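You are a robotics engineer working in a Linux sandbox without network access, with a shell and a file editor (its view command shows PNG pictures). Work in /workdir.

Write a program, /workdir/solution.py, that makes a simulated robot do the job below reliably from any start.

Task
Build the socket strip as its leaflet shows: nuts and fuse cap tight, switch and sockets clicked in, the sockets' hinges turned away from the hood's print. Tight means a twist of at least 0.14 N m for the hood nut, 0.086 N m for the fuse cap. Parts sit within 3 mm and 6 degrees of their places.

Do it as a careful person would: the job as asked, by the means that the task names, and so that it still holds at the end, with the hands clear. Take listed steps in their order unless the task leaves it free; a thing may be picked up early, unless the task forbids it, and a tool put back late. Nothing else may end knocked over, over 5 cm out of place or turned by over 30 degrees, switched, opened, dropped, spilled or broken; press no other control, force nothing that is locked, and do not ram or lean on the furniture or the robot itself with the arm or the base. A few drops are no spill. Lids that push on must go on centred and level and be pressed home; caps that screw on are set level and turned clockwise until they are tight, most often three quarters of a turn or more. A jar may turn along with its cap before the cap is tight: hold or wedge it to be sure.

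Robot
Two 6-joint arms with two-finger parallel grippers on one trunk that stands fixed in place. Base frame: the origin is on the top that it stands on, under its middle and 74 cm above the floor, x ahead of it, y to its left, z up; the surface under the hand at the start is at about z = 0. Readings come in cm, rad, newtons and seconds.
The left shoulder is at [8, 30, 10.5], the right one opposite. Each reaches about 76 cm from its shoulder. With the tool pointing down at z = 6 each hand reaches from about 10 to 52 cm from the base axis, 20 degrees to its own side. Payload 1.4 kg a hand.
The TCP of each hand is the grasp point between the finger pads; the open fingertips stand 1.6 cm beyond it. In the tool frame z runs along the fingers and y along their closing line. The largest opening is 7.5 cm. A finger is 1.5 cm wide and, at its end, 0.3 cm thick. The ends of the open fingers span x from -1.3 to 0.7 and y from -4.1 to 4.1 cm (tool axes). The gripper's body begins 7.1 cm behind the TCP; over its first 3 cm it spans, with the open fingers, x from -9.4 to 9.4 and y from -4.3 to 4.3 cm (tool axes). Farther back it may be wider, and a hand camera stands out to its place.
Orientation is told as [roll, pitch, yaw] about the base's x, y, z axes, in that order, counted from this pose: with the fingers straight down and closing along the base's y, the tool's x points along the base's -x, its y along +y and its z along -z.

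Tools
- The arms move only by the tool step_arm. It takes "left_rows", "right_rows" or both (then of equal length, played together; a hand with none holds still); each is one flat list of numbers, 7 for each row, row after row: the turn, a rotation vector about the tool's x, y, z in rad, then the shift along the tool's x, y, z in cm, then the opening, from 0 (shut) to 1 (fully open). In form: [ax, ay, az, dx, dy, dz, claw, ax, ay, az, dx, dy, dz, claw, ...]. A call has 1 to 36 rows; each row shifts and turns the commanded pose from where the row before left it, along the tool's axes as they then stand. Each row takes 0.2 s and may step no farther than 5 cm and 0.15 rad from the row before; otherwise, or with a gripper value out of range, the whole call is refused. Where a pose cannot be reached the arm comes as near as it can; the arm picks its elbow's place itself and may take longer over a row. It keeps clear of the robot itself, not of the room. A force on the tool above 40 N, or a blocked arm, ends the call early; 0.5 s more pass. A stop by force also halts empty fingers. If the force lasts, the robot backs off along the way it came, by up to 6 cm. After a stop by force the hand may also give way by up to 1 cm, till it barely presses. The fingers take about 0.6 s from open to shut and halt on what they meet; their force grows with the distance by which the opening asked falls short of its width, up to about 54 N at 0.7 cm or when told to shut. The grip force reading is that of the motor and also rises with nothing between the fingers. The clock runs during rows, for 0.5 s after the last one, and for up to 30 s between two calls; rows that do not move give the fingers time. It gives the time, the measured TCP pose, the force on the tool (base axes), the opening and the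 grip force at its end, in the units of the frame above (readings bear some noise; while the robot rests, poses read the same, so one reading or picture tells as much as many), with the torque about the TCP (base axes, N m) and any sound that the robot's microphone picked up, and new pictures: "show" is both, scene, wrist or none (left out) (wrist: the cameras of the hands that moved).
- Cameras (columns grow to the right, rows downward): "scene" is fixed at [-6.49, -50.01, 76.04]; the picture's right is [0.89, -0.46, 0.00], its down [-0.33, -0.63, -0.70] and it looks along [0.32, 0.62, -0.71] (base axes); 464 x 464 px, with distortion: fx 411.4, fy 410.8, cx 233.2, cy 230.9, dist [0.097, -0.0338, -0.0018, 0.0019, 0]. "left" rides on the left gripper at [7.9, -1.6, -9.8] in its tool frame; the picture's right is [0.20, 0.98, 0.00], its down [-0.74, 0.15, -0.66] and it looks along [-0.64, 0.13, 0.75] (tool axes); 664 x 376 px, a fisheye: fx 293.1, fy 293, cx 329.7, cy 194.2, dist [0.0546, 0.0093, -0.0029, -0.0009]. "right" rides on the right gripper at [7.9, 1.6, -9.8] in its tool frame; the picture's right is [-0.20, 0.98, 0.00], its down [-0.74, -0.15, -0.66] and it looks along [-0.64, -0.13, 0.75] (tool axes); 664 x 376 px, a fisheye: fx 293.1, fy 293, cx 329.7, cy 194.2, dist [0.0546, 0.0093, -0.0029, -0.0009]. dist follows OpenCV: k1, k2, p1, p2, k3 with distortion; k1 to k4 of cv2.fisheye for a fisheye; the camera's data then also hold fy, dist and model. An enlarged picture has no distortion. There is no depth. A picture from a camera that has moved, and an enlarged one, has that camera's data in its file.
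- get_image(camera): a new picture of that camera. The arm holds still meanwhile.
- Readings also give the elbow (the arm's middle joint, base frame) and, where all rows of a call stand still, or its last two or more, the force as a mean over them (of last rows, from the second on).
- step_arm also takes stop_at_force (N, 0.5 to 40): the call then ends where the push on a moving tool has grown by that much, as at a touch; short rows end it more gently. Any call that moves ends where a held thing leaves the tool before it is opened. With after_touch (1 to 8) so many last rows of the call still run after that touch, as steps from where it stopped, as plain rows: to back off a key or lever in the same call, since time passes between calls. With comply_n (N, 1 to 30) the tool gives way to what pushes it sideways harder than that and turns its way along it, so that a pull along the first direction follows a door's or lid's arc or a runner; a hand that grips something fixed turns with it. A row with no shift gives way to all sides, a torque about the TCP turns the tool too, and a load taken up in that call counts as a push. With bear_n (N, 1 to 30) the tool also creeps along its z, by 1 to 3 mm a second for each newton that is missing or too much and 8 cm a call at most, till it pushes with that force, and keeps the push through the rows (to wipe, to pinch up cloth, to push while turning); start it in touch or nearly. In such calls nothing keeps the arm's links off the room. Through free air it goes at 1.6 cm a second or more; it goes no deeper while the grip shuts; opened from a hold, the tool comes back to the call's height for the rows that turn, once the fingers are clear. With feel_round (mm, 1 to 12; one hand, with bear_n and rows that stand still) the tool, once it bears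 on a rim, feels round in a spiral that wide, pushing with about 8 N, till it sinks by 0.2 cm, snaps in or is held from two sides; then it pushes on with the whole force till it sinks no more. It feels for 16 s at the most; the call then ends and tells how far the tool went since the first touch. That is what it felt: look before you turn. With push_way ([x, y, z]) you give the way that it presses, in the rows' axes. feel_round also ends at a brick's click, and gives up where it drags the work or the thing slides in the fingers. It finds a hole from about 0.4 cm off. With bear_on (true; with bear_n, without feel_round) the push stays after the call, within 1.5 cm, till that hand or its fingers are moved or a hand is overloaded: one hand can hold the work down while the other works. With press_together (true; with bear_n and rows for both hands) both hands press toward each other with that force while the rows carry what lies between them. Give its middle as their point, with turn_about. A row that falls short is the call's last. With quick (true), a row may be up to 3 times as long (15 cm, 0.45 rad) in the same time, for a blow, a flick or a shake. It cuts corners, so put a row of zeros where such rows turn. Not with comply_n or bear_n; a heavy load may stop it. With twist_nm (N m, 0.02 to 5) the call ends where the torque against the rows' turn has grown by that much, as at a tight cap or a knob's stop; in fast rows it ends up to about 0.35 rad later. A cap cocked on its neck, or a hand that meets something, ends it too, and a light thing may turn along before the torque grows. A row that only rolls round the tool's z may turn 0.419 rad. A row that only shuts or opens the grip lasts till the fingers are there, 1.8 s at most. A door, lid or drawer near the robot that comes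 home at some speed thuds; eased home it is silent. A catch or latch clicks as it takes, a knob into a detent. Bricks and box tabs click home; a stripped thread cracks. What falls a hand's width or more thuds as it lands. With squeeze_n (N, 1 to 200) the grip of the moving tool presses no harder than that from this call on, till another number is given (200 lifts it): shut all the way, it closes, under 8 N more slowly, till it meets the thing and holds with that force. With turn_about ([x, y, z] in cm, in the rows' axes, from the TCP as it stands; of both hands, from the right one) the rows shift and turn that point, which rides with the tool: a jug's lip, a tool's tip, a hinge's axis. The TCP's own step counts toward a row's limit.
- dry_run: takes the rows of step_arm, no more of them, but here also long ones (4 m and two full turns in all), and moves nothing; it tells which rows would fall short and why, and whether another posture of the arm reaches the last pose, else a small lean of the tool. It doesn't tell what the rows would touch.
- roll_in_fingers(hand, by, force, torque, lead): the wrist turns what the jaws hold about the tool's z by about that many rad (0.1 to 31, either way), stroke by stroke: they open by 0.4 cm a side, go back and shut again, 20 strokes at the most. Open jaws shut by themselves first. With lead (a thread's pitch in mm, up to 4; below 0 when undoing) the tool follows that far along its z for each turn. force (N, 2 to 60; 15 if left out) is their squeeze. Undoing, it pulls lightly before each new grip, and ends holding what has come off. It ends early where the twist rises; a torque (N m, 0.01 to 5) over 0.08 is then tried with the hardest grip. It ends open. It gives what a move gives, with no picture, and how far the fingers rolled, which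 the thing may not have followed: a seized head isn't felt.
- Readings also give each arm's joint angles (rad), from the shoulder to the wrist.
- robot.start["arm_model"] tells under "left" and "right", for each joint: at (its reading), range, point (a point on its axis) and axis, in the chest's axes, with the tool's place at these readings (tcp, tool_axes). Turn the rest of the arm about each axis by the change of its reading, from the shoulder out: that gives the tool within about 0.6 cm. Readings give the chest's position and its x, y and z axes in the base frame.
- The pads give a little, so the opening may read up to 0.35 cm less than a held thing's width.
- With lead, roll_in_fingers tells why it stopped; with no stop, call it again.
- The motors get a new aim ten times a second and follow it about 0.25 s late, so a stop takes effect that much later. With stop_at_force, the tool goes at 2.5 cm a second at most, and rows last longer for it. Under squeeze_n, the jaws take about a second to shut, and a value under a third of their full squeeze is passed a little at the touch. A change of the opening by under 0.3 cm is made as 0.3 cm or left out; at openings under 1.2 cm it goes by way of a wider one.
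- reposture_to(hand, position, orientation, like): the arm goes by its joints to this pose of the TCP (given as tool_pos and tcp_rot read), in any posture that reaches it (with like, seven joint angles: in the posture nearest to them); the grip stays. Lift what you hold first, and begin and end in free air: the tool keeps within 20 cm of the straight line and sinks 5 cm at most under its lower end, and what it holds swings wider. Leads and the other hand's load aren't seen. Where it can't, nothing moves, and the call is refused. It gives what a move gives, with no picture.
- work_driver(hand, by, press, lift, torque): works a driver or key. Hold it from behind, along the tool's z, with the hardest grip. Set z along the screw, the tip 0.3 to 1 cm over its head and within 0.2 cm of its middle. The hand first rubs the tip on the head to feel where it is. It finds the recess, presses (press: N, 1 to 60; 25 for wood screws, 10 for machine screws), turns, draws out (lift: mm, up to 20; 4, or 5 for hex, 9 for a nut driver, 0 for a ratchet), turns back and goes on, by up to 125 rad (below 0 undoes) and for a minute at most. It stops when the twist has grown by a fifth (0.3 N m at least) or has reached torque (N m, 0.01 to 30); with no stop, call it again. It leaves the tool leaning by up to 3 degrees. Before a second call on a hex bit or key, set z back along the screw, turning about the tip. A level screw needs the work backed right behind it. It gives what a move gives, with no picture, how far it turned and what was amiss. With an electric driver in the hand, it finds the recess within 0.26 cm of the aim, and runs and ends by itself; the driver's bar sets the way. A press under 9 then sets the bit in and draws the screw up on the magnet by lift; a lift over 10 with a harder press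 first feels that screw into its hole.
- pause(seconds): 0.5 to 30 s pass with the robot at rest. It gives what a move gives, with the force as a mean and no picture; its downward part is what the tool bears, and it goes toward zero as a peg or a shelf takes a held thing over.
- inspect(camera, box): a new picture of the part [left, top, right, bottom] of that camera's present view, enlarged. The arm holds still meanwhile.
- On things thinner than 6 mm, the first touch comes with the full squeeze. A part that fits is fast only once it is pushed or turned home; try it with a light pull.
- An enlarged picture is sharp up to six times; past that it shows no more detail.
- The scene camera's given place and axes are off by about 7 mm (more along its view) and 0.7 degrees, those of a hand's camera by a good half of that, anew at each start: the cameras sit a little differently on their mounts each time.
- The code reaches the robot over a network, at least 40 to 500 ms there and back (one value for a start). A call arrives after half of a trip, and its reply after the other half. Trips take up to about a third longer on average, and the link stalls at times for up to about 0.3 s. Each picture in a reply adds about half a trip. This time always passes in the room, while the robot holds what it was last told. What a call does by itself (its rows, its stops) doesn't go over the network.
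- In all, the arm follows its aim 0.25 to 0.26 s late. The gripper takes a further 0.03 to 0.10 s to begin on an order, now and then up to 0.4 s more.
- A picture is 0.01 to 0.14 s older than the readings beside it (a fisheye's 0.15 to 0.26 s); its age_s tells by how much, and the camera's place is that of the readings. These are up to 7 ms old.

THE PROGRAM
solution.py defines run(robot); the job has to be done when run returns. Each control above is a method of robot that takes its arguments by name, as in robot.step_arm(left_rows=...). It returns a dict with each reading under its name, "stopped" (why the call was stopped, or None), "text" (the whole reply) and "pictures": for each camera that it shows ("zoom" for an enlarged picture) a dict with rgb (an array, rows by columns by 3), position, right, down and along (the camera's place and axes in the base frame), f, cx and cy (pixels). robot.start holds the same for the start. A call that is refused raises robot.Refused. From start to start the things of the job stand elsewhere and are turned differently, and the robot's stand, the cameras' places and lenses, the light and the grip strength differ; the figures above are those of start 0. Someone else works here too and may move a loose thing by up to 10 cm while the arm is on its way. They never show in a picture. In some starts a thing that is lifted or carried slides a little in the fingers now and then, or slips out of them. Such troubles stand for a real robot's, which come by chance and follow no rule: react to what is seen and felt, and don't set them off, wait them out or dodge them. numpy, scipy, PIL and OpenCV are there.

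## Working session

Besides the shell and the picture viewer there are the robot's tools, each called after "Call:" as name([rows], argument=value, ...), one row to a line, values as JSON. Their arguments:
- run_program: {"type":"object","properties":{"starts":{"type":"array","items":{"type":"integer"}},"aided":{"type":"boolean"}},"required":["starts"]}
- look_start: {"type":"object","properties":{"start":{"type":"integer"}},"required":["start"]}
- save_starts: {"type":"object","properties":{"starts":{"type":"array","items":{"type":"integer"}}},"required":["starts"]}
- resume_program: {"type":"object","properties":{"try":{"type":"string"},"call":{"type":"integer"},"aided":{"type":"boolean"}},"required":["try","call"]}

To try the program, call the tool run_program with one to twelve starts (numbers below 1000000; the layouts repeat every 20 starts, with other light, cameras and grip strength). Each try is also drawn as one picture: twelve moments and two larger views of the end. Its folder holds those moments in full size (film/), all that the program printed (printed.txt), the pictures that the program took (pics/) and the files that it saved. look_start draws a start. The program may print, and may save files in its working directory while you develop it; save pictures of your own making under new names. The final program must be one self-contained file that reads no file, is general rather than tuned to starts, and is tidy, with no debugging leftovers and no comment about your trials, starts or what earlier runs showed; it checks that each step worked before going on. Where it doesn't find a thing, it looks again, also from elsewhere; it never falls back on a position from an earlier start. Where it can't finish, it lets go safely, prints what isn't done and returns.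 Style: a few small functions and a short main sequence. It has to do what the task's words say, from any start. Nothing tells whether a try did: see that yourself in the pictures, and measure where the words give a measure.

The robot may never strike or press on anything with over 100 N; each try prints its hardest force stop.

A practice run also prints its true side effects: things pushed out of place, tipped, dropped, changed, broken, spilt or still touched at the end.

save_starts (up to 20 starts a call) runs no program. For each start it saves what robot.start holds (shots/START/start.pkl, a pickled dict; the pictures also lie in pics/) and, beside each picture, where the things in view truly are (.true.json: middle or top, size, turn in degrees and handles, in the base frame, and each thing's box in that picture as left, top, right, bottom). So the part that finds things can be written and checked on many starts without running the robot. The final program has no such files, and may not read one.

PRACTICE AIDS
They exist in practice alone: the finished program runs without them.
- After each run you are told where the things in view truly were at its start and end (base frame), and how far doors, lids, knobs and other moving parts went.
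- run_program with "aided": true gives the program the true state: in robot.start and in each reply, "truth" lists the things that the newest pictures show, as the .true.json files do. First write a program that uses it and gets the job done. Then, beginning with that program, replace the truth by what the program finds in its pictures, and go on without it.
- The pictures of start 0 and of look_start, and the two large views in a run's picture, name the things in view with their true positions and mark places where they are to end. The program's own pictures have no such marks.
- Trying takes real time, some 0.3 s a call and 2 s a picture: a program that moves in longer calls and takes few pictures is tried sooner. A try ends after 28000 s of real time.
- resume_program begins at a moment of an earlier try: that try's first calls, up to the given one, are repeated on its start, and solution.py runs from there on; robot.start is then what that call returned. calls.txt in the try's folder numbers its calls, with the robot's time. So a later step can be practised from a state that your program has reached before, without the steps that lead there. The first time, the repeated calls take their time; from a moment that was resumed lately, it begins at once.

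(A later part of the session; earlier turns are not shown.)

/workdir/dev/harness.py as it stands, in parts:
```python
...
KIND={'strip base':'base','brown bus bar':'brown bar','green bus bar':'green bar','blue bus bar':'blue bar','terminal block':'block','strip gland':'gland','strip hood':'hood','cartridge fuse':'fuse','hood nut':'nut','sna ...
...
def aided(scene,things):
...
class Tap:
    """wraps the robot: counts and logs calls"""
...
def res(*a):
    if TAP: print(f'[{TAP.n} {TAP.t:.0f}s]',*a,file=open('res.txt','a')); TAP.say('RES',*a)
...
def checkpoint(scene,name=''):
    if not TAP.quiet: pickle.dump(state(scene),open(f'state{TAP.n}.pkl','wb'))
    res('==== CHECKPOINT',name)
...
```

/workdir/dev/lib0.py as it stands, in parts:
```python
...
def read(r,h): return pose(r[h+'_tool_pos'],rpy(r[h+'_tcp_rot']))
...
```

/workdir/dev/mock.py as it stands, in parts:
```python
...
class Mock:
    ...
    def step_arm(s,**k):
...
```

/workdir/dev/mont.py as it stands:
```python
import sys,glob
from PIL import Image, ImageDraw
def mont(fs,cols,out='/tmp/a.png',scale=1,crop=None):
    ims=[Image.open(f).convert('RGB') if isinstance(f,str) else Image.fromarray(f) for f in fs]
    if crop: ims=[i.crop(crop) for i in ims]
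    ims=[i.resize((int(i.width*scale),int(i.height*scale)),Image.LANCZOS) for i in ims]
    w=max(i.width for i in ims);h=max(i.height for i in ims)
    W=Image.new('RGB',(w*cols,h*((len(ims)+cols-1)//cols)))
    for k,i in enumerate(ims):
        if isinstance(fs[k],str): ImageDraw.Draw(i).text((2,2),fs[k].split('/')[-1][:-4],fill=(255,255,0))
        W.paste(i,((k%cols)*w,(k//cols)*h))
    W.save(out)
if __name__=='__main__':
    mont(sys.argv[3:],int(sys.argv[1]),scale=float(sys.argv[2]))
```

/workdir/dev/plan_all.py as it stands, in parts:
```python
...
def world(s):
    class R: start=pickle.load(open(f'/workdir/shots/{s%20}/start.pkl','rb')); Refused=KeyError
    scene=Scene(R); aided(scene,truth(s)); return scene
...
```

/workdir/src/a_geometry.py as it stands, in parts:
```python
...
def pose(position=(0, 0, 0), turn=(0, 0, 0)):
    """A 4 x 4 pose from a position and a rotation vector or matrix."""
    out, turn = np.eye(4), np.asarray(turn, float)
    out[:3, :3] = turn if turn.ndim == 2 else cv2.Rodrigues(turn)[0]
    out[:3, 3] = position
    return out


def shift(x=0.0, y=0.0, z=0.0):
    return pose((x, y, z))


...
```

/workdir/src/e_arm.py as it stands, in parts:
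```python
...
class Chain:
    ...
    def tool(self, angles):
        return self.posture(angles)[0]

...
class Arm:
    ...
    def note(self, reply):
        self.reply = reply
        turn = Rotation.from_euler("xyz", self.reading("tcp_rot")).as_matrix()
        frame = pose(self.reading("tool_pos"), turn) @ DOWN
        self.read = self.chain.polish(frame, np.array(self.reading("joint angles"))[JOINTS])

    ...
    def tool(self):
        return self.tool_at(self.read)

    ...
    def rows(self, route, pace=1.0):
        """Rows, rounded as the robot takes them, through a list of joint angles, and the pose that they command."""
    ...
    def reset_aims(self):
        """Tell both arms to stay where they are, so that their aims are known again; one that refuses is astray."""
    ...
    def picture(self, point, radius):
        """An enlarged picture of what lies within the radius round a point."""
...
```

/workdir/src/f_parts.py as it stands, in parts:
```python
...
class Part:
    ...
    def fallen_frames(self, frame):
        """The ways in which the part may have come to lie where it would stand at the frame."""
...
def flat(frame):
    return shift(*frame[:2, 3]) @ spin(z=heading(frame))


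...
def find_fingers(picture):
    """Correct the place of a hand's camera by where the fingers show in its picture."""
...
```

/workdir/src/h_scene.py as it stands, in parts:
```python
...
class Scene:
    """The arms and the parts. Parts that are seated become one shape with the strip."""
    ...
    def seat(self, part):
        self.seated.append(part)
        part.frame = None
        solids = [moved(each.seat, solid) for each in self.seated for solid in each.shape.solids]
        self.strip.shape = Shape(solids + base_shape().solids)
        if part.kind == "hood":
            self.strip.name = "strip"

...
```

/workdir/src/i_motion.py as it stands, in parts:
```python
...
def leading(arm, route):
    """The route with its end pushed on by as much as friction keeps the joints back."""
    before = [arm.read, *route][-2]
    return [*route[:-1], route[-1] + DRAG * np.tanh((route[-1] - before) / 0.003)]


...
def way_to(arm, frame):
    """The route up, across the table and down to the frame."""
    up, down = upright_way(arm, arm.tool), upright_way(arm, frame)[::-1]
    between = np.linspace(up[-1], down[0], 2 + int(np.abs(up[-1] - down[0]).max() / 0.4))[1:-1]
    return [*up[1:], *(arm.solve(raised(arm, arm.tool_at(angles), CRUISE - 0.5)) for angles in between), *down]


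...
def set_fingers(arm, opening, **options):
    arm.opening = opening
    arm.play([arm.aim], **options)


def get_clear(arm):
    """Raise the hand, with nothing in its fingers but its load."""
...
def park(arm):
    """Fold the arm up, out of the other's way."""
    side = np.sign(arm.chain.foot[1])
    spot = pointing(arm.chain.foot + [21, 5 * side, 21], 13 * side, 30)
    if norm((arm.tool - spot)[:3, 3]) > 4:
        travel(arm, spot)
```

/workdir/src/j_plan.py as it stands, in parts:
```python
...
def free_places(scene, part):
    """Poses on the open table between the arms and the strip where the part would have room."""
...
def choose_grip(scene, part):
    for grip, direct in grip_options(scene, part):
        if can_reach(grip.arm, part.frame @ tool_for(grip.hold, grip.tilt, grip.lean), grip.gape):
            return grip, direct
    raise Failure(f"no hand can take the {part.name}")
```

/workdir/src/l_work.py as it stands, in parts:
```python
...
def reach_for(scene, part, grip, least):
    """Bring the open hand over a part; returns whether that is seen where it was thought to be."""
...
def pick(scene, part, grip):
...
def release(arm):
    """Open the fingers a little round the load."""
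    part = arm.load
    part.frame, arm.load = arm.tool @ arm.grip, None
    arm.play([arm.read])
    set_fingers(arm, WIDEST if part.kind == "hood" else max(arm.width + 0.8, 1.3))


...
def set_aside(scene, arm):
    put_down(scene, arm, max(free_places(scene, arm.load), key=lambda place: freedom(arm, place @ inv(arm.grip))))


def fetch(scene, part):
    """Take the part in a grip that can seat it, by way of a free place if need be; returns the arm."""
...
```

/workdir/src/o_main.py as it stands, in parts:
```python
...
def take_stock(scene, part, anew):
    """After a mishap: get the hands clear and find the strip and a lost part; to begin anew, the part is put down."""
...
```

```bash
cd /workdir && cat dev/harness.py dev/mock.py dev/build.py; cat solution.py
```

```text
# dev helpers for runs: exec after prod.py
import re,pickle,time,traceback,sys
KIND={'strip base':'base','brown bus bar':'brown bar','green bus bar':'green bar','blue bus bar':'blue bar','terminal block':'block','strip gland':'gland','strip hood':'hood','cartridge fuse':'fuse','hood nut':'nut','snap-in socket':'socket','rocker switch':'switch','fuse cap':'cap'}
def part_frame(t):
    n=KIND[t['name']]; F=shift(*t['centre'][:2])@spin(z=t['yaw'])
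    if n=='gland': F=F@spin(z=90)@shift(x=1.31)
    if n=='fuse': F=F@shift(z=.4)
    return F
def aided(scene,things):
    for t in things:
        if t['name'] in KIND:
            for p in scene.parts:
                if p.name==KIND[t['name']] and p.frame is None:
                    p.frame=part_frame(t); scene.calibration.forget(p,.3,3)
                    if p.kind=='fuse': scene.holder.frame=flat(p.frame); scene.calibration.forget(scene.holder,.3,3)
                    break
    x,y=scene.strip.frame[:2,3]
    if scene.workplace is None: scene.set_workplace(shift(49.6,6.3) if x<28 else shift(54.8,11.5 if y<17 else 21.5 if y<25 else 31.5))
    scene.spots=[(x+a,y+b,0) for b,w in((28,1),(10,-1),(-8,1),(-26,-1)) for a in(-18,-2,14)[::w]]
def _pack(r):
    r=dict(r); r['pictures']={k:dict(v,rgb=cv2.imencode('.png',v['rgb'],[16,1])[1]) for k,v in (r.get('pictures') or {}).items()}; return r
def _unpack(r):
    for v in r['pictures'].values(): v['rgb']=cv2.imdecode(v['rgb'],1)
    return r
def heard(text): return [l for l in text.split('\n') if l.strip() and not re.match(r'(t|left_[\w ]+|right_[\w ]+|chest \w+|truth|(left|right) joints allow.*):',l)]
LIMIT,FAILS=2400,8
class Abort(BaseException): pass
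class Tap:
    """wraps the robot: counts and logs calls"""
    def __init__(s,robot,first=0,quiet=False):
        s.robot=robot; s.start=robot.start; s.Refused=robot.Refused; s.n=first; s.t=s.t0=robot.start.get('t',0); s.failures=0; s.truth=None; s.quiet=quiet
        s.f=open('trace.txt','w'); s.log=open('/dev/null' if quiet else 'log.pkl','wb'); pickle.dump(_pack(robot.start),s.log)
        global TAP; TAP=s
    def __getattr__(s,name):
        f=getattr(s.robot,name)
        def call(**k):
            if s.t-s.t0>LIMIT or s.failures>FAILS: raise Abort
            try: r=f(**k)
            except s.Refused as e:
                s.n+=1; pickle.dump((s.n,name,k,str(e)),s.log); s.say('REFUSED',name,e); res('REFUSED',name,str(e)[:200]); raise
            s.truth=r.get('truth') or s.truth; s.n+=1; s.t=r.get('t',s.t)
            if not s.quiet: pickle.dump((s.n,name,k,_pack(r)),s.log); s.log.flush()
            if name not in('inspect','get_image'):
                h='left' if 'left_rows' in k or k.get('hand')=='left' else 'right'
                o={a:(len(b)//7 if 'rows' in a else b) for a,b in k.items() if a not in('position','orientation')}
                s.say(name,o,'t',r.get('t'),r.get(h+'_tool_pos'),'F',r.get(h+'_ft_force'),'w',r.get(h+'_gripper_width'),' | '.join(heard(r['text']))[:400])
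                if name=='step_arm' and (r['stopped'] and 'twist' not in r['stopped'] or 'sound' in r['text'] or 'out of reach' in r['text']): res('   !',' | '.join(heard(r['text']))[:200])
            return r
        return call
    def say(s,*a): print(f'[{s.n}]',*a,file=s.f,flush=True)
TAP=None
def res(*a):
    if TAP: print(f'[{TAP.n} {TAP.t:.0f}s]',*a,file=open('res.txt','a')); TAP.say('RES',*a)
def vec(F):
    e=twist(F); return '(%+.0f %+.0f %+.0f|%+.1f %+.1f %+.1f)'%(*e[:3]*100,*np.degrees(e[3:]))
def at(F): return 'None' if F is None else '(%.1f %.1f %.1f|%.0f)'%(*F[:3,3],heading(F))
def state(scene):
    P=scene.parts; C=scene.calibration
    return dict(start=scene.first,arms=[{k:(P.index(v) if k=='load' and v else v) for k,v in a.__dict__.items() if k not in('robot','chain','lens','partner')} for a in scene.arms],
        frames=[p.frame for p in P],seats=[p.seat for p in P],seated=[P.index(p) for p in scene.seated],spread=C.spread.copy(),last=[C.last[a] for a in scene.arms],
        station=scene.workplace,spots=scene.spots,extra={k:v for k,v in scene.__dict__.items() if isinstance(v,(int,float,np.ndarray))})
def checkpoint(scene,name=''):
    if not TAP.quiet: pickle.dump(state(scene),open(f'state{TAP.n}.pkl','wb'))
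    res('==== CHECKPOINT',name)
def restore(robot,st):
    now=robot.start; robot.start=st['start']; scene=Scene(robot); P=scene.parts
    for a,d,l in zip(scene.arms,st['arms'],st['last']):
        a.__dict__.update(d); a.load=P[d['load']] if d['load'] is not None else None; scene.calibration.last[a]=l
    for p,s in zip(P,st['seats']): p.seat=s
    for i in st['seated']:
        if P[i].kind=='fuse': P[i].shape=fuse_shape((70,70,70),(128,128,128))
        scene.seat(P[i])
    for p,f in zip(P,st['frames']): p.frame=f
    scene.calibration.spread=st['spread']; scene.set_workplace(st['station']); scene.spots=st['spots']; scene.__dict__.update(st['extra'])
    return scene
def resume(robot,run,n,quiet=False): return restore(Tap(robot,n,quiet),pickle.load(open(f'/workdir/runs/{run}/state{n}.pkl','rb')))
def hook(name,owner=None):
    def deco(g):
        f=getattr(owner,name) if owner else globals()[name]
        def w(*a,**k): return g(f,*a,**k)
        if owner: setattr(owner,name,w)
        else:
            globals()[name]=w
            for k,v in FITTERS.items():
                if v is f: FITTERS[k]=w
    return deco
@hook('__init__',Scene)
def _(f,self,robot): f(self,robot); self.first=dict(robot.start)
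DRAW=True
@hook('match',Scene)
def _(f,self,picture,body,spread):
    fit=f(self,picture,body,spread)
    if TAP and DRAW:
        name=([p.name for p in self.parts if p.shape is body.shape] or ['x'])[0]; d=twist(inv(body.frame)@fit.frame)
        TAP.say(f'  fit {name} q={fit.quality:.2f} n={fit.count} d={d[:3].round(2)} {np.degrees(d[3:]).round(1)}')
        A=picture.arm; pickle.dump(dict(n=picture.n,hand=A.hand,eye=picture.frame,tool=picture.tool,width=picture.width,name=name,prior=body.frame,spread=spread,frame=fit.frame,q=fit.quality,
            load=A.load and self.parts.index(A.load),grip=A.grip,frames=[p.frame for p in self.parts],seats=[p.seat for p in self.parts],seated=[self.parts.index(p) for p in self.seated],truth=TAP.truth,why=sys._getframe(3).f_code.co_name+'/'+sys._getframe(2).f_code.co_name),open('fits.pkl','ab'))
        b=body._replace(frame=fit.frame); picture.im=draw(picture,b,self.around(picture,b),getattr(picture,'im',None),k=1)
        cv2.imwrite(f'fit{picture.n:04d}.jpg',picture.im[...,::-1],[1,90])
    return fit
@hook('picture',Arm)
def _(f,self,*a):
    p=f(self,*a); p.n=TAP.n if TAP else 0; return p
def mute(f,*a,**k):
    global DRAW; old,DRAW=DRAW,False
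    try: return f(*a,**k)
    finally: DRAW=old
@hook('spot',Scene)
def _(f,self,pictures,part,*a,**k):
    fit=f(self,pictures,part,*a,**k) if k.get('closely') and part.symmetry==0 else mute(f,self,pictures,part,*a,**k)
    if TAP: TAP.say(f'  spot {part.name} q={fit.quality:.2f} n={fit.count}',at(fit.frame))
    return fit
@hook('place',Scene)
def _(f,self,part,*a): mute(f,self,part,*a); res('place',part.name,at(part.frame))
@hook('find_fingers')
def _(f,p):
    m=p.arm.mount; ok=f(p); res('fingers',p.arm.hand,ok,vec(inv(m)@p.arm.mount)); return ok
@hook('sight')
def _(f,scene,arm,*a):
    b0=scene.strip.frame; g=f(scene,arm,*a)
    res('  sight',vec(inv(g)@arm.tool@arm.grip),'base',(scene.strip.frame-b0)[:2,3].round(1),'w',arm.width); return g
@hook('sight_in_touch')
def _(f,scene,arm):
    g=f(scene,arm); res('  touch',vec(inv(g)@arm.tool@arm.grip)); return g
@hook('seating')
def _(f,scene,arm,part,heights):
    b0=scene.strip.frame; g,o=f(scene,arm,part,heights); res('  seating',vec(o),'base',(scene.strip.frame-b0)[:2,3].round(1)); return g,o
@hook('pick')
def _(f,scene,part,grip):
    res('pick',part.name,at(part.frame),grip.arm.hand,'cost %.1f'%grip.cost,'yaw',grip.hold.yaw,'tilt',grip.tilt,'lean',grip.lean,'to',at(grip.goal)); f(scene,part,grip)
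    res('   grip off',vec(holding(part,grip)@grip.arm.grip),'w',grip.arm.width)
@hook('reach_for')
def _(f,scene,part,grip,least):
    b=part.frame; ok=f(scene,part,grip,least)
    if not ok: res('   ELSEWHERE',part.name,at(b),'->',at(part.frame))
    return ok
@hook('find_workplace')
def _(f,scene,pics): f(scene,pics); res('workplace',at(scene.workplace))
@hook('peck')
def _(f,arm,*a):
    p=f(arm,*a); res('    peck %+.0f %+.0f %+.0f F%.0f'%(*p*100,arm.reading('ft_force')[2])); return p
@hook('stroke')
def _(f,arm,point,width,yaws):
    s=f(arm,point,width,yaws); res('    stroke %.0f..%.0f'%(yaws[0],yaws[-1]),'STOP at %.0f'%s if s<999 else ''); return s
@hook('press')
def _(f,arm,force):
    f(arm,force); res('  press',force,'snaps',arm.snaps+arm.partner.snaps)
@hook('hood_is_down')
def _(f,*a):
    ok=f(*a); res('  hood down',ok); return ok
@hook('scan')
def _(f,picture,body,others,axis,reach):
    w=f(picture,body,others,axis,reach)
    if axis==2: res('  rim h%+.0f roll %+.1f'%(30-100*w[2,3],np.degrees(body.frame[2,1])))
    return w
@hook('search')
def _(f,scene,part,*a): res('SEARCH',part.name); return f(scene,part,*a)
@hook('bar_rest')
def _(f,scene,*a):
    b0=scene.strip.frame; g,o,e=f(scene,*a); res('  bar',e,vec(o),'base',(scene.strip.frame-b0)[:2,3].round(1)); return g,o,e
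@hook('mount')
def _(f,scene,part): checkpoint(scene,part.name); return f(scene,part)
@hook('__init__',Failure)
def _(f,self,*a):
    f(self,*a)
    if 'too short' not in a[0] and 'rise' not in a[0]:
        res('FAILURE',*a)
        if TAP: TAP.failures+=1
_run=run
def run(robot):
    t0=time.process_time()
    try: _run(Tap(robot))
    except Abort: print('ABORTED')
    res('END cpu %.0f'%(time.process_time()-t0))
def go_on(scene,reset=False):
    try:
        if reset: scene.arms[0].reset_aims()
        for part in scene.kit:
            if part not in scene.seated: mount(scene,part)
        print('built')
    except Failure as e: print('Stopped',e)
    except Abort: return print('ABORTED')
    withdraw(scene); res('END')
# logic-only dry run: perfect kinematics, no contact, perfect fits
exec(open('/workdir/dev/prod.py').read()); exec(open('/workdir/dev/harness.py').read())
class Mock:
    class Refused(Exception): pass
    def __init__(s,n):
        s.start=pickle.load(open(f'/workdir/shots/{n}/start.pkl','rb')); s.r={k:v for k,v in s.start.items() if k!='pictures'}; s.t=0; s.n=dict(step=0,inspect=0,dry=0)
        s.ch={h:Chain(s.start,h) for h in('left','right')}; s.cmd={}; s.q={}
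        for h in s.ch: s.q[h]=np.array(s.r[h+'_joint angles'])[JOINTS]; s.cmd[h]=s.ch[h].tool(s.q[h])
        s.r.update(stopped=None,text='',pictures={}); s.width=1; s.twist=0
    def step_arm(s,**k):
        h='left' if 'left_rows' in k else 'right'; rows=np.reshape(k[h+'_rows'],(-1,7)); assert 1<=len(rows)<=36 and np.isfinite(rows).all()
        s.twist+='twist_nm' in k; stop='twist_nm' in k and s.twist%10 in(9,0)
        for r in rows[:3 if stop else None]:
            assert norm(r[:3])<=.15 and norm(r[3:6])<=5 and 0<=r[6]<=1,r
            s.cmd[h]=s.cmd[h]@pose(r[3:6],r[:3])
        q=s.ch[h].polish(s.cmd[h],s.ch[h].solve(s.cmd[h])); F=s.cmd[h]; s.t+=.2*len(rows)+.8; s.n['step']+=1
        j=np.zeros(7); j[JOINTS]=q; s.r.update({h+'_joint angles':j,h+'_tool_pos':F[:3,3],h+'_tcp_rot':Rotation.from_matrix((F@DOWN)[:3,:3]).as_euler('xyz'),h+'_gripper_width':rows[-1,6]*7.5 or s.width,'t':s.t})
        return dict(s.r,stopped='twist' if stop else None)
    def reposture_to(s,**k): return dict(s.r)
    def dry_run(s,**k):
        rows=np.reshape(list(k.values())[0],(-1,7)); assert len(rows)<=36,len(rows); s.n['dry']+=1; return dict(text='ok')
    def inspect(s,camera,box):
        assert 0<=box[0]<box[2]<=664 and 0<=box[1]<box[3]<=376,box; s.n['inspect']+=1
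        return dict(text='',pictures=dict(zoom=dict(rgb=np.full((664,664,3),120,np.uint8),f=500.,cx=332.,cy=332.)))
if __name__=='__main__':
    n=int(sys.argv[1]); os.makedirs('/tmp/rp',exist_ok=True); os.chdir('/tmp/rp'); open('res.txt','w'); M=Mock(n); scene=Scene(Tap(M,0,True)); aided(scene,truth(n))
    Scene.match=lambda self,picture,body,spread: Fit(body.frame,.85,100,inv(spread)*4)
    @hook('grasp')
    def _(f,arm,tool,width,sq): M.width=width; return f(arm,tool,width,sq)
    @hook('hood_is_down')
    def _(f,*a): f(*a); return True
    @hook('press')
    def _(f,arm,*a): f(arm,*a); arm.snaps+=1
    scene.arms[0].reset_aims()
    for A in scene.arms: park(A)
    for p in scene.spots[::-1]+[None]: res('view',p,[(x.arm.hand,x.eye.round(),x.tool[:3,3].round(),x.tool[:3,2].round(1)) for x in view(scene,[p] if p else scene.strip.ends(scene.strip.frame))])
    for part in scene.kit:
        if part.frame is not None: mount(scene,part)
    withdraw(scene); print(M.t,M.n)
# python3 dev/build.py [clean|log]: writes solution.py
import glob,sys,ast,builtins,symtable
parts=[open(f).read().strip('\n') for f in sorted(glob.glob('/workdir/src/[a-z]_*.py'))]
text='\n\n\n'.join(parts)+'\n'
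top=symtable.symtable(text,'s','exec'); known={s.get_name() for s in top.get_symbols() if s.is_assigned() or s.is_imported() or s.is_namespace()}|set(dir(builtins)); used=set()
def walk(t):
    for s in t.get_symbols():
        if s.is_referenced() and (s.is_global() or t is top):
            used.add(s.get_name())
            if s.get_name() not in known: print('UNDEFINED',s.get_name(),'in',t.get_name())
    for c in t.get_children(): walk(c)
walk(top); print('unused:',sorted(known-used-set(dir(builtins))),'lines',text.count('\n'),'longest',max(map(len,text.split('\n'))))
mode=sys.argv[1] if sys.argv[1:] else ''
if mode=='clean': open('/workdir/solution.py','w').write(text)
if mode=='log':
    prod=open('/workdir/dev/prod.py').read(); draw=prod[prod.index('np.set_print'):prod.index('def truth')]
    open('/workdir/solution.py','w').write(text+'\n\n'+draw+open('/workdir/dev/harness.py').read())
exec(open('/workdir/dev/prod.py').read()); exec(open('/workdir/dev/harness.py').read())
def run(robot):
    robot=Tap(robot,quiet=True); scene=Scene(robot); aided(scene,robot.start['truth'])
    global DRAW; DRAW=False
    rng=np.random.default_rng(int(abs(scene.strip.frame[1,3])*1000)+int(robot.start['left_tool_pos'][2]*100))
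    scene.arms[0].reset_aims()
    for arm in scene.arms:
        park(arm); any(find_fingers(arm.picture(arm.tool[:3,3],r)) for r in (5.6,7,4.8))
    parts=[p for p in scene.kit if p.kind not in('hood','fuse')]; parts=[parts[i] for i in rng.permutation(len(parts))]+[scene.fuse,scene.kit[5]]
    for part in parts:
        try:
            if part.frame is None: continue
            for tries in range(3):
                grip,direct=choose_grip(scene,part)
                if reach_for(scene,part,grip,GOOD): break
            pick(scene,part,grip); arm=grip.arm
            goal=shift(z=1)@grip.goal@inv(arm.grip)
            route=leading(arm,way_to(arm,goal)); rows,arm.command=arm.rows(route); arm.aim=np.clip(route[-1],arm.chain.low+.003,arm.chain.high-.003)
            F=arm.tool; P=[]
            for r in rows: F=F@pose(r[3:6],r[:3]); P.append(F[:3,3])
            d=norm((np.array(P)-P[0])[:,:2],axis=1); k=int(np.argmax(d>min(rng.uniform(3,12),.8*d.max())))
            rows[k:,6]=min(arm.width+3,7.5)/7.5; rows=rows[:min(k+5,36)]
            arm.note(robot.step_arm(**{arm.hand+'_rows':rows.ravel().tolist()})); arm.load=None; arm.opening=rows[-1,6]*7.5; arm.reset_aims()
            ts=[t for t in robot.truth if KIND.get(t['name'])==part.name]; t=min(ts,key=lambda t:norm(t['centre'][:2]-P[k][:2]))
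            print(part.name,'tilt',grip.tilt,'v%.0f z%.0f'%(norm((P[k]-P[k-1])[:2])*5,P[k][2]),'->',np.round(t['centre'][:2]-P[k][:2],0),'TILT',t['tilt'],t['foot_top_z'])
            part.frame=part_frame(t)
            get_clear(arm)
        except (Failure,robot.Refused) as e:
            print(part.name,'FAIL',e)
            for a in scene.arms:
                if a.load: release(a)
                with contextlib.suppress(Failure): get_clear(a)
```

```bash
cd /workdir && export OMP_NUM_THREADS=1 && python3 dev/build.py log && (time python3 dev/mock.py 0 2>&1 | tail -5) & 
cd /workdir && export OMP_NUM_THREADS=1 && cat dev/plan_all.py && (time python3 dev/plan_all.py > /tmp/plan_all.txt 2>&1); wait; tail -60 /tmp/plan_all.txt
```

```text
exec(open('/workdir/dev/prod.py').read()); exec(open('/workdir/dev/harness.py').read())
def world(s):
    class R: start=pickle.load(open(f'/workdir/shots/{s%20}/start.pkl','rb')); Refused=KeyError
    scene=Scene(R); aided(scene,truth(s)); return scene
can_reach=lambda arm,tool,gape: bool(way_to(arm,tool))
def plan(s,verbose=False):
    scene=world(s); out=[]; t0=time.process_time()
    if s>=20:
        g=np.random.default_rng(s)
        for p in scene.parts:
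            if p.frame is not None and p is not scene.fuse: p.frame=shift(*g.normal(0,.8 if p is scene.strip else .35,2))@p.frame@spin(z=g.normal(0,2))
        scene.fuse.frame=scene.holder.frame@shift(z=.4) if scene.holder.frame is not None else None
        for a in scene.arms: a.error[:6]=g.normal(0,1,6)*[.01,.02,.025,.06,.03,.04]; a.error[6:]=-a.chain.motion(a.read)[1][:3]@a.error[:6]
    for part in scene.kit:
        if part.frame is None: out.append(part.kind+'?'); scene.seat(part); continue
        txt=part.kind[:3]+':'
        for k in range(3):
            try: g,direct=choose_grip(scene,part)
            except Failure as e: txt+='NONE(%s)'%e; break
            if direct: txt+=g.arm.hand[0].upper()+'%.0f'%g.cost+('t%d'%g.tilt if g.tilt else ''); break
            txt+='%s%d,%d/%.0f>'%(g.arm.hand[0],g.tilt,g.lean,g.cost); part.frame=g.goal
        out.append(txt); scene.seat(part)
    return f'{s} '+' '.join(out)+' cpu%.0f'%(time.process_time()-t0)
if __name__=='__main__':
    from multiprocessing import Pool
    for l in Pool(2).imap(plan,[int(a) for a in sys.argv[1:]] or range(20)): print(l,flush=True)
unused: ['_', 'run'] lines 2057 longest 130
1274.5999999999995 {'step': 461, 'inspect': 94, 'dry': 29}
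0 bar:l-20,0/4>L4 bar:L1 bar:L4 gla:L1 blo:L1 hoo:L1 nut:L5t10 nut:R2 fus:L1 cap:L1 swi:L1 soc:L3 soc:r0,0/1>L1 soc:R2 cpu8
1 bar:l-20,0/3>L4 bar:L2 bar:L4 gla:L1 blo:L1 hoo:L1 nut:L2 nut:L1 fus:L5t10 cap:r20,0/2>L2 swi:L1 soc:r10,0/1>L1 soc:r0,0/1>L1 soc:l10,0/2>L1 cpu24
2 bar:L4 bar:L1 bar:L4 gla:L1 blo:L1 hoo:L1 nut:r20,0/3>L1 nut:R1 fus:L1 cap:L3 swi:L1 soc:r0,0/1>L1 soc:l10,0/2>L1 soc:R5 cpu15
3 bar:L4 bar:L6 bar:L4 gla:l10,0/1>L1 block? hoo:L1 nut:L1 nut:L1 fus:L1 cap:L6 swi:L1 soc:l0,0/1>L1 soc:L1 soc:r0,-8/3>L1 cpu12
4 bar:L4 bar:L14 bar:L4 gla:L4 blo:l30,8/8>L1 hoo:L1 nut:L1 nut:l20,0/2>L1 fus:L1 cap:l40,-8/16>L1 swi:l-30,0/11>L1 soc:r0,0/1>L1 soc:L1 soc:r0,0/1>L1 cpu29
5 bar:L4 bar:L5 bar:L23 gla:L1 blo:L3 hoo:L1 nut:L3 nut:L1 fus:L1 cap:L1 swi:r0,0/1>L1 soc:L6 soc:r10,0/2>L1 soc:R7 cpu12
6 bar:L4 bar:L1 bar:L4 gla:L1 blo:l-20,8/6>L1 hoo:L1 nut:L1 nut:R1 fus:L5 cap:L1 swi:L1 soc:L1 soc:r0,0/1>L1 soc:r0,0/1>R3 cpu13
7 bar:L4 bar:L2 bar:l-20,0/3>L4 gla:L2 blo:L3 hoo:L1 nut:L1 nut:L1 fus:L1 cap:r0,0/1>L2 swi:L5 soc:r0,0/1>L1 soc:r10,0/2>L1 soc:r10,0/1>L1 cpu21
8 bar:L4 bar:L1 bar:L4 gla:l0,8/8>L1 blo:l-20,0/5>L1 hoo:L1 nut:L1 nut:L1 fus:L1 cap:L3 swi:l10,0/1>L1 soc:L1 soc:L1 soc:l0,0/1>L1 cpu16
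9 bar:L5 bar:L1 bar:L4 gla:l0,8/3>L1 blo:l-20,16/14>L1 hoo:L1 nut:L1 nut:l-20,-8/11>L1 fus:L1 cap:L1 swi:l-20,8/7>L1 soc:L1 soc:L1 soc:l-20,0/3>L1 cpu24
10 bar:l-10,0/2>L4 bar:L1 bar:L4 gla:L1 blo:L1 hoo:L3 nut:r0,0/1>L1 nut:R1 fus:L4 cap:L1 swi:L1 soc:r0,0/1>L1 soc:r0,0/1>L1 soc:L2 cpu16
11 bar:L4 bar:L1 bar:l-38,0/8>L4 gla:L2 blo:L1 hoo:L1 nut:r20,0/4>L1 nut:R1 fus:L1 cap:L1 swi:l10,0/2>L1 soc:L1 soc:r0,0/1>L1 soc:r0,0/1>R3 cpu21
12 bar:L4 bar:L5 bar:L4 gla:l-20,0/4>L1 blo:L1 hoo:L1 nut:l30,0/10>L1 nut:l30,0/19>L1 fus:L1 cap:L2 swi:L3 soc:L7 soc:l-10,8/11>L1 soc:l0,0/1>L1 cpu24
13 bar:L4 bar:L1 bar:L9 gla:l-10,-8/7>L1 blo:L3 hoo:L1 nut:l-20,-8/12>L1 nut:l20,0/2>L1 fus:L1 cap:L1 swi:L1 soc:l0,0/1>L1 soc:L1 soc:l10,0/1>L1 cpu23
14 bar:l-20,0/3>L4 bar:L1 bar:L4 gla:L1 blo:L1 hoo:L1 nut:L1 nut:l-30,0/5>R1 fus:L1 cap:L1 swi:L2 soc:r0,0/1>L1 soc:r0,0/1>L1 soc:r10,0/1>L2 cpu21
15 bar:l-20,0/5>L4 bar:L1 bar:L4 gla:L2 blo:L1 hoo:L1 nut:L1 nut:L1 fus:L1 cap:L1 swi:L1 soc:r0,0/1>L1 soc:L3 soc:r10,0/1>L1 cpu10
16 bar:L9 bar:L1 bar:L4 gla:L1 blo:l20,8/10>L1 hoo:L1 nut:L6 nut:R1 fus:L1 cap:r0,0/1>L1 swi:L1 soc:L1 soc:r0,0/1>L1 soc:R2 cpu11
17 bar:L4 bar:L1 bar:L6 gla:L1 blo:L1 hoo:L1 nut:L1 nut? fus:L1 cap:L1 swi:L1 soc:r0,0/1>L1 soc:L1 soc:r10,0/2>L1 cpu10
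18 bar:L4 bar:L1 bar:l-20,0/3>L4 gla:L1 blo:L1 hoo:L2 nut:r0,0/1>L1 nut:R1 fus:L1 cap:L1 swi:r-30,0/5>L1 soc:r0,0/1>L1 soc:r0,0/1>L1 soc:R5 cpu21
19 bar:l-20,0/3>L4 bar:L1 bar:L13 gla:l20,0/2>L1 blo:L1 hoo:L1 nut:L1 nut:r-30,0/7>R1 fus:L4 cap:L1 swi:L1 soc:R2 soc:R1 soc:r10,0/1>R1 cpu18
real	0m22.488s
user	0m14.370s
sys	0m0.180s

real	3m5.838s
user	5m49.488s
sys	0m0.984s
```

```bash
cd /workdir && cat > dev/plan_tipped.py <<'E'
exec(open('/workdir/dev/plan_all.py').read().split("def plan(")[0])
def plan(s):
    scene=world(s); out=[]; t0=time.process_time(); g=np.random.default_rng(s)
    for part in scene.kit:
        if part.frame is None: scene.seat(part); continue
        if part.kind in('hood',) or g.random()<.5: scene.seat(part); continue
        places=[p for p in free_places(scene,part)]
        frames=[f for f in part.fallen_frames(places[g.integers(len(places))]) if f[2,2]<.8]
        part.frame=frames[g.integers(len(frames))]; part.fallen=True
        txt=part.kind[:3]+'(%.0f,%.0f):'%tuple(part.frame[:2,3])
        for k in range(3):
            try: gr,direct=choose_grip(scene,part)
            except Failure as e: txt+='NONE'; break
            if direct: txt+=gr.arm.hand[0].upper()+'%.0f'%gr.cost+('t%d'%gr.tilt if gr.tilt else ''); break
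            txt+='%s%d,%d/%.0f>'%(gr.arm.hand[0],gr.tilt,gr.lean,gr.cost); part.frame=flat(gr.goal); part.fallen=False
        out.append(txt); scene.seat(part)
    return f'{s} '+' '.join(out)+' cpu%.0f'%(time.process_time()-t0)
if __name__=='__main__':
    from multiprocessing import Pool
    for l in Pool(2).imap(plan,[int(a) for a in sys.argv[1:]] or range(20)): print(l,flush=True)
E
export OMP_NUM_THREADS=1; time python3 dev/plan_tipped.py 0 1 2 3 4 5 6 7
```

```text
0 bar(21,25):NONE gla(23,12):l-47,8/18>L1 blo(28,35):l-47,8/27>L1 nut(29,28):l40,0/10>L1 nut(39,2):NONE fus(26,32):L37t47 cap(40,12):NONE swi(18,-4):l-47,-8/13>L1 cpu16
1 bar(24,-5):NONE bar(18,30):NONE blo(20,31):NONE nut(17,37):NONE nut(44,7):NONE cap(18,-9):NONE cpu12
2 bar(26,-5):NONE gla(35,38):l47,-8/46>L1 fus(22,29):NONE soc(47,11):l-38,0/7>L1 soc(43,8):r-54,16/28>L1 soc(21,-12):l40,0/8>L1 cpu14
3 bar(40,-3):NONE cap(17,18):r-47,0/11>L1 soc(22,41):l30,0/7>L1 soc(19,1):l-20,0/2>L1 soc(43,15):l-20,0/2>L1 cpu19
4 bar(32,2):NONE bar(38,14):NONE bar(20,38):NONE gla(23,29):l-47,-16/51>L1 blo(19,25):l40,0/13>L1 nut(16,28):NONE fus(42,25):NONE swi(27,45):NONE soc(17,37):l30,0/6>L1 soc(17,13):l47,0/10>L1 cpu21
5 bar(17,-1):NONE bar(27,36):NONE fus(22,-15):L47t-54 soc(17,-9):r-38,0/7>L1 soc(19,26):NONE cpu8
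6 bar(22,38):NONE gla(25,33):l47,-8/47>L1 blo(36,37):NONE nut(31,-16):NONE fus(41,24):L37t47 cap(33,-10):NONE swi(18,-0):NONE soc(33,35):l47,0/16>L1 soc(37,36):l54,0/19>L2 cpu15
7 bar(27,-10):NONE bar(39,38):NONE gla(37,40):l-47,16/21>L1 blo(18,-3):r40,0/8>L1 soc(29,-7):r20,0/4>L1 soc(44,-17):r30,0/5>L1 soc(20,19):r-47,0/10>L1 cpu24
real	1m11.132s
user	2m7.706s
sys	0m1.131s
```

```bash
cd /workdir && cat > dev/exp_drop.py <<'E'
exec(open('/workdir/dev/prod.py').read()); exec(open('/workdir/dev/harness.py').read())
LIMIT,FAILS=620,30
def drop(robot,arm,part,goal,rng):
    route=leading(arm,way_to(arm,goal)); rows,arm.command=arm.rows(route); arm.aim=np.clip(route[-1],arm.chain.low+.003,arm.chain.high-.003)
    F=arm.tool; P=[]
    for r in rows: F=F@pose(r[3:6],r[:3]); P.append(F[:3,3])
    d=norm((np.array(P)-P[0])[:,:2],axis=1); k=int(np.argmax(d>min(rng.uniform(3,7),.5*d.max())))
    rows[k:,6]=min(arm.width+3,7.5)/7.5; rows=rows[:min(k+3,36)]
    arm.note(robot.step_arm(**{arm.hand+'_rows':rows.ravel().tolist()})); arm.reset_aims(); set_fingers(arm,0)
    return P[k]
def seen(robot,part,p):
    ts=[t for t in robot.truth if KIND.get(t['name'])==part.name]
    if not ts: return 'unseen'
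    t=min(ts,key=lambda t:norm(t['centre'][:2]-p[:2])); return '%s tilt %s foot %s'%(np.round(t['centre'],0),t['tilt'],t['foot_top_z'])
def run(robot):
    robot=Tap(robot); scene=Scene(robot); aided(scene,robot.start['truth'])
    rng=np.random.default_rng(int(abs(scene.strip.frame[1,3])*1000)+int(robot.start['left_tool_pos'][2]*100))
    scene.arms[0].reset_aims()
    for arm in scene.arms:
        park(arm); any(find_fingers(arm.picture(arm.tool[:3,3],r)) for r in (5.6,7,4.8))
    parts=[p for p in scene.kit if p.kind not in('hood',)]; parts=[parts[i] for i in rng.permutation(len(parts))]
    try:
      for part in parts:
        if part.frame is None: continue
        if robot.t>480: break
        try:
            checkpoint(scene,part.name)
            for tries in range(3):
                grip,direct=choose_grip(scene,part)
                if reach_for(scene,part,grip,GOOD): break
            pick(scene,part,grip); arm=grip.arm
            p=drop(robot,arm,part,shift(z=1)@grip.goal@inv(arm.grip),rng); t0=robot.t
            txt=f'{part.name} fell {seen(robot,part,p)}'; res('DROP',txt)
        except (Failure,robot.Refused) as e:
            print(part.name,'SETUP FAIL',e)
            for a in scene.arms:
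                if a.load: release(a)
                with contextlib.suppress(Failure): get_clear(a)
            continue
        for attempt in range(1,4):
            try:
                take_stock(scene,part,attempt>1); arm=fetch(scene,part)
                txt+=f' -> held ({attempt}, {robot.t-t0:.0f}s) {seen(robot,part,arm.tool[:3,3])}'
                set_aside(scene,arm); break
            except (Failure,robot.Refused) as e: txt+=f' | {e}'
        else:
            for a in scene.arms:
                if a.load: release(a)
                with contextlib.suppress(Failure): get_clear(a)
        print(txt); res('RESULT',txt)
    except Abort: print(txt,'ABORT')
E
cp dev/exp_drop.py solution.py
```

```text
(no output)
```

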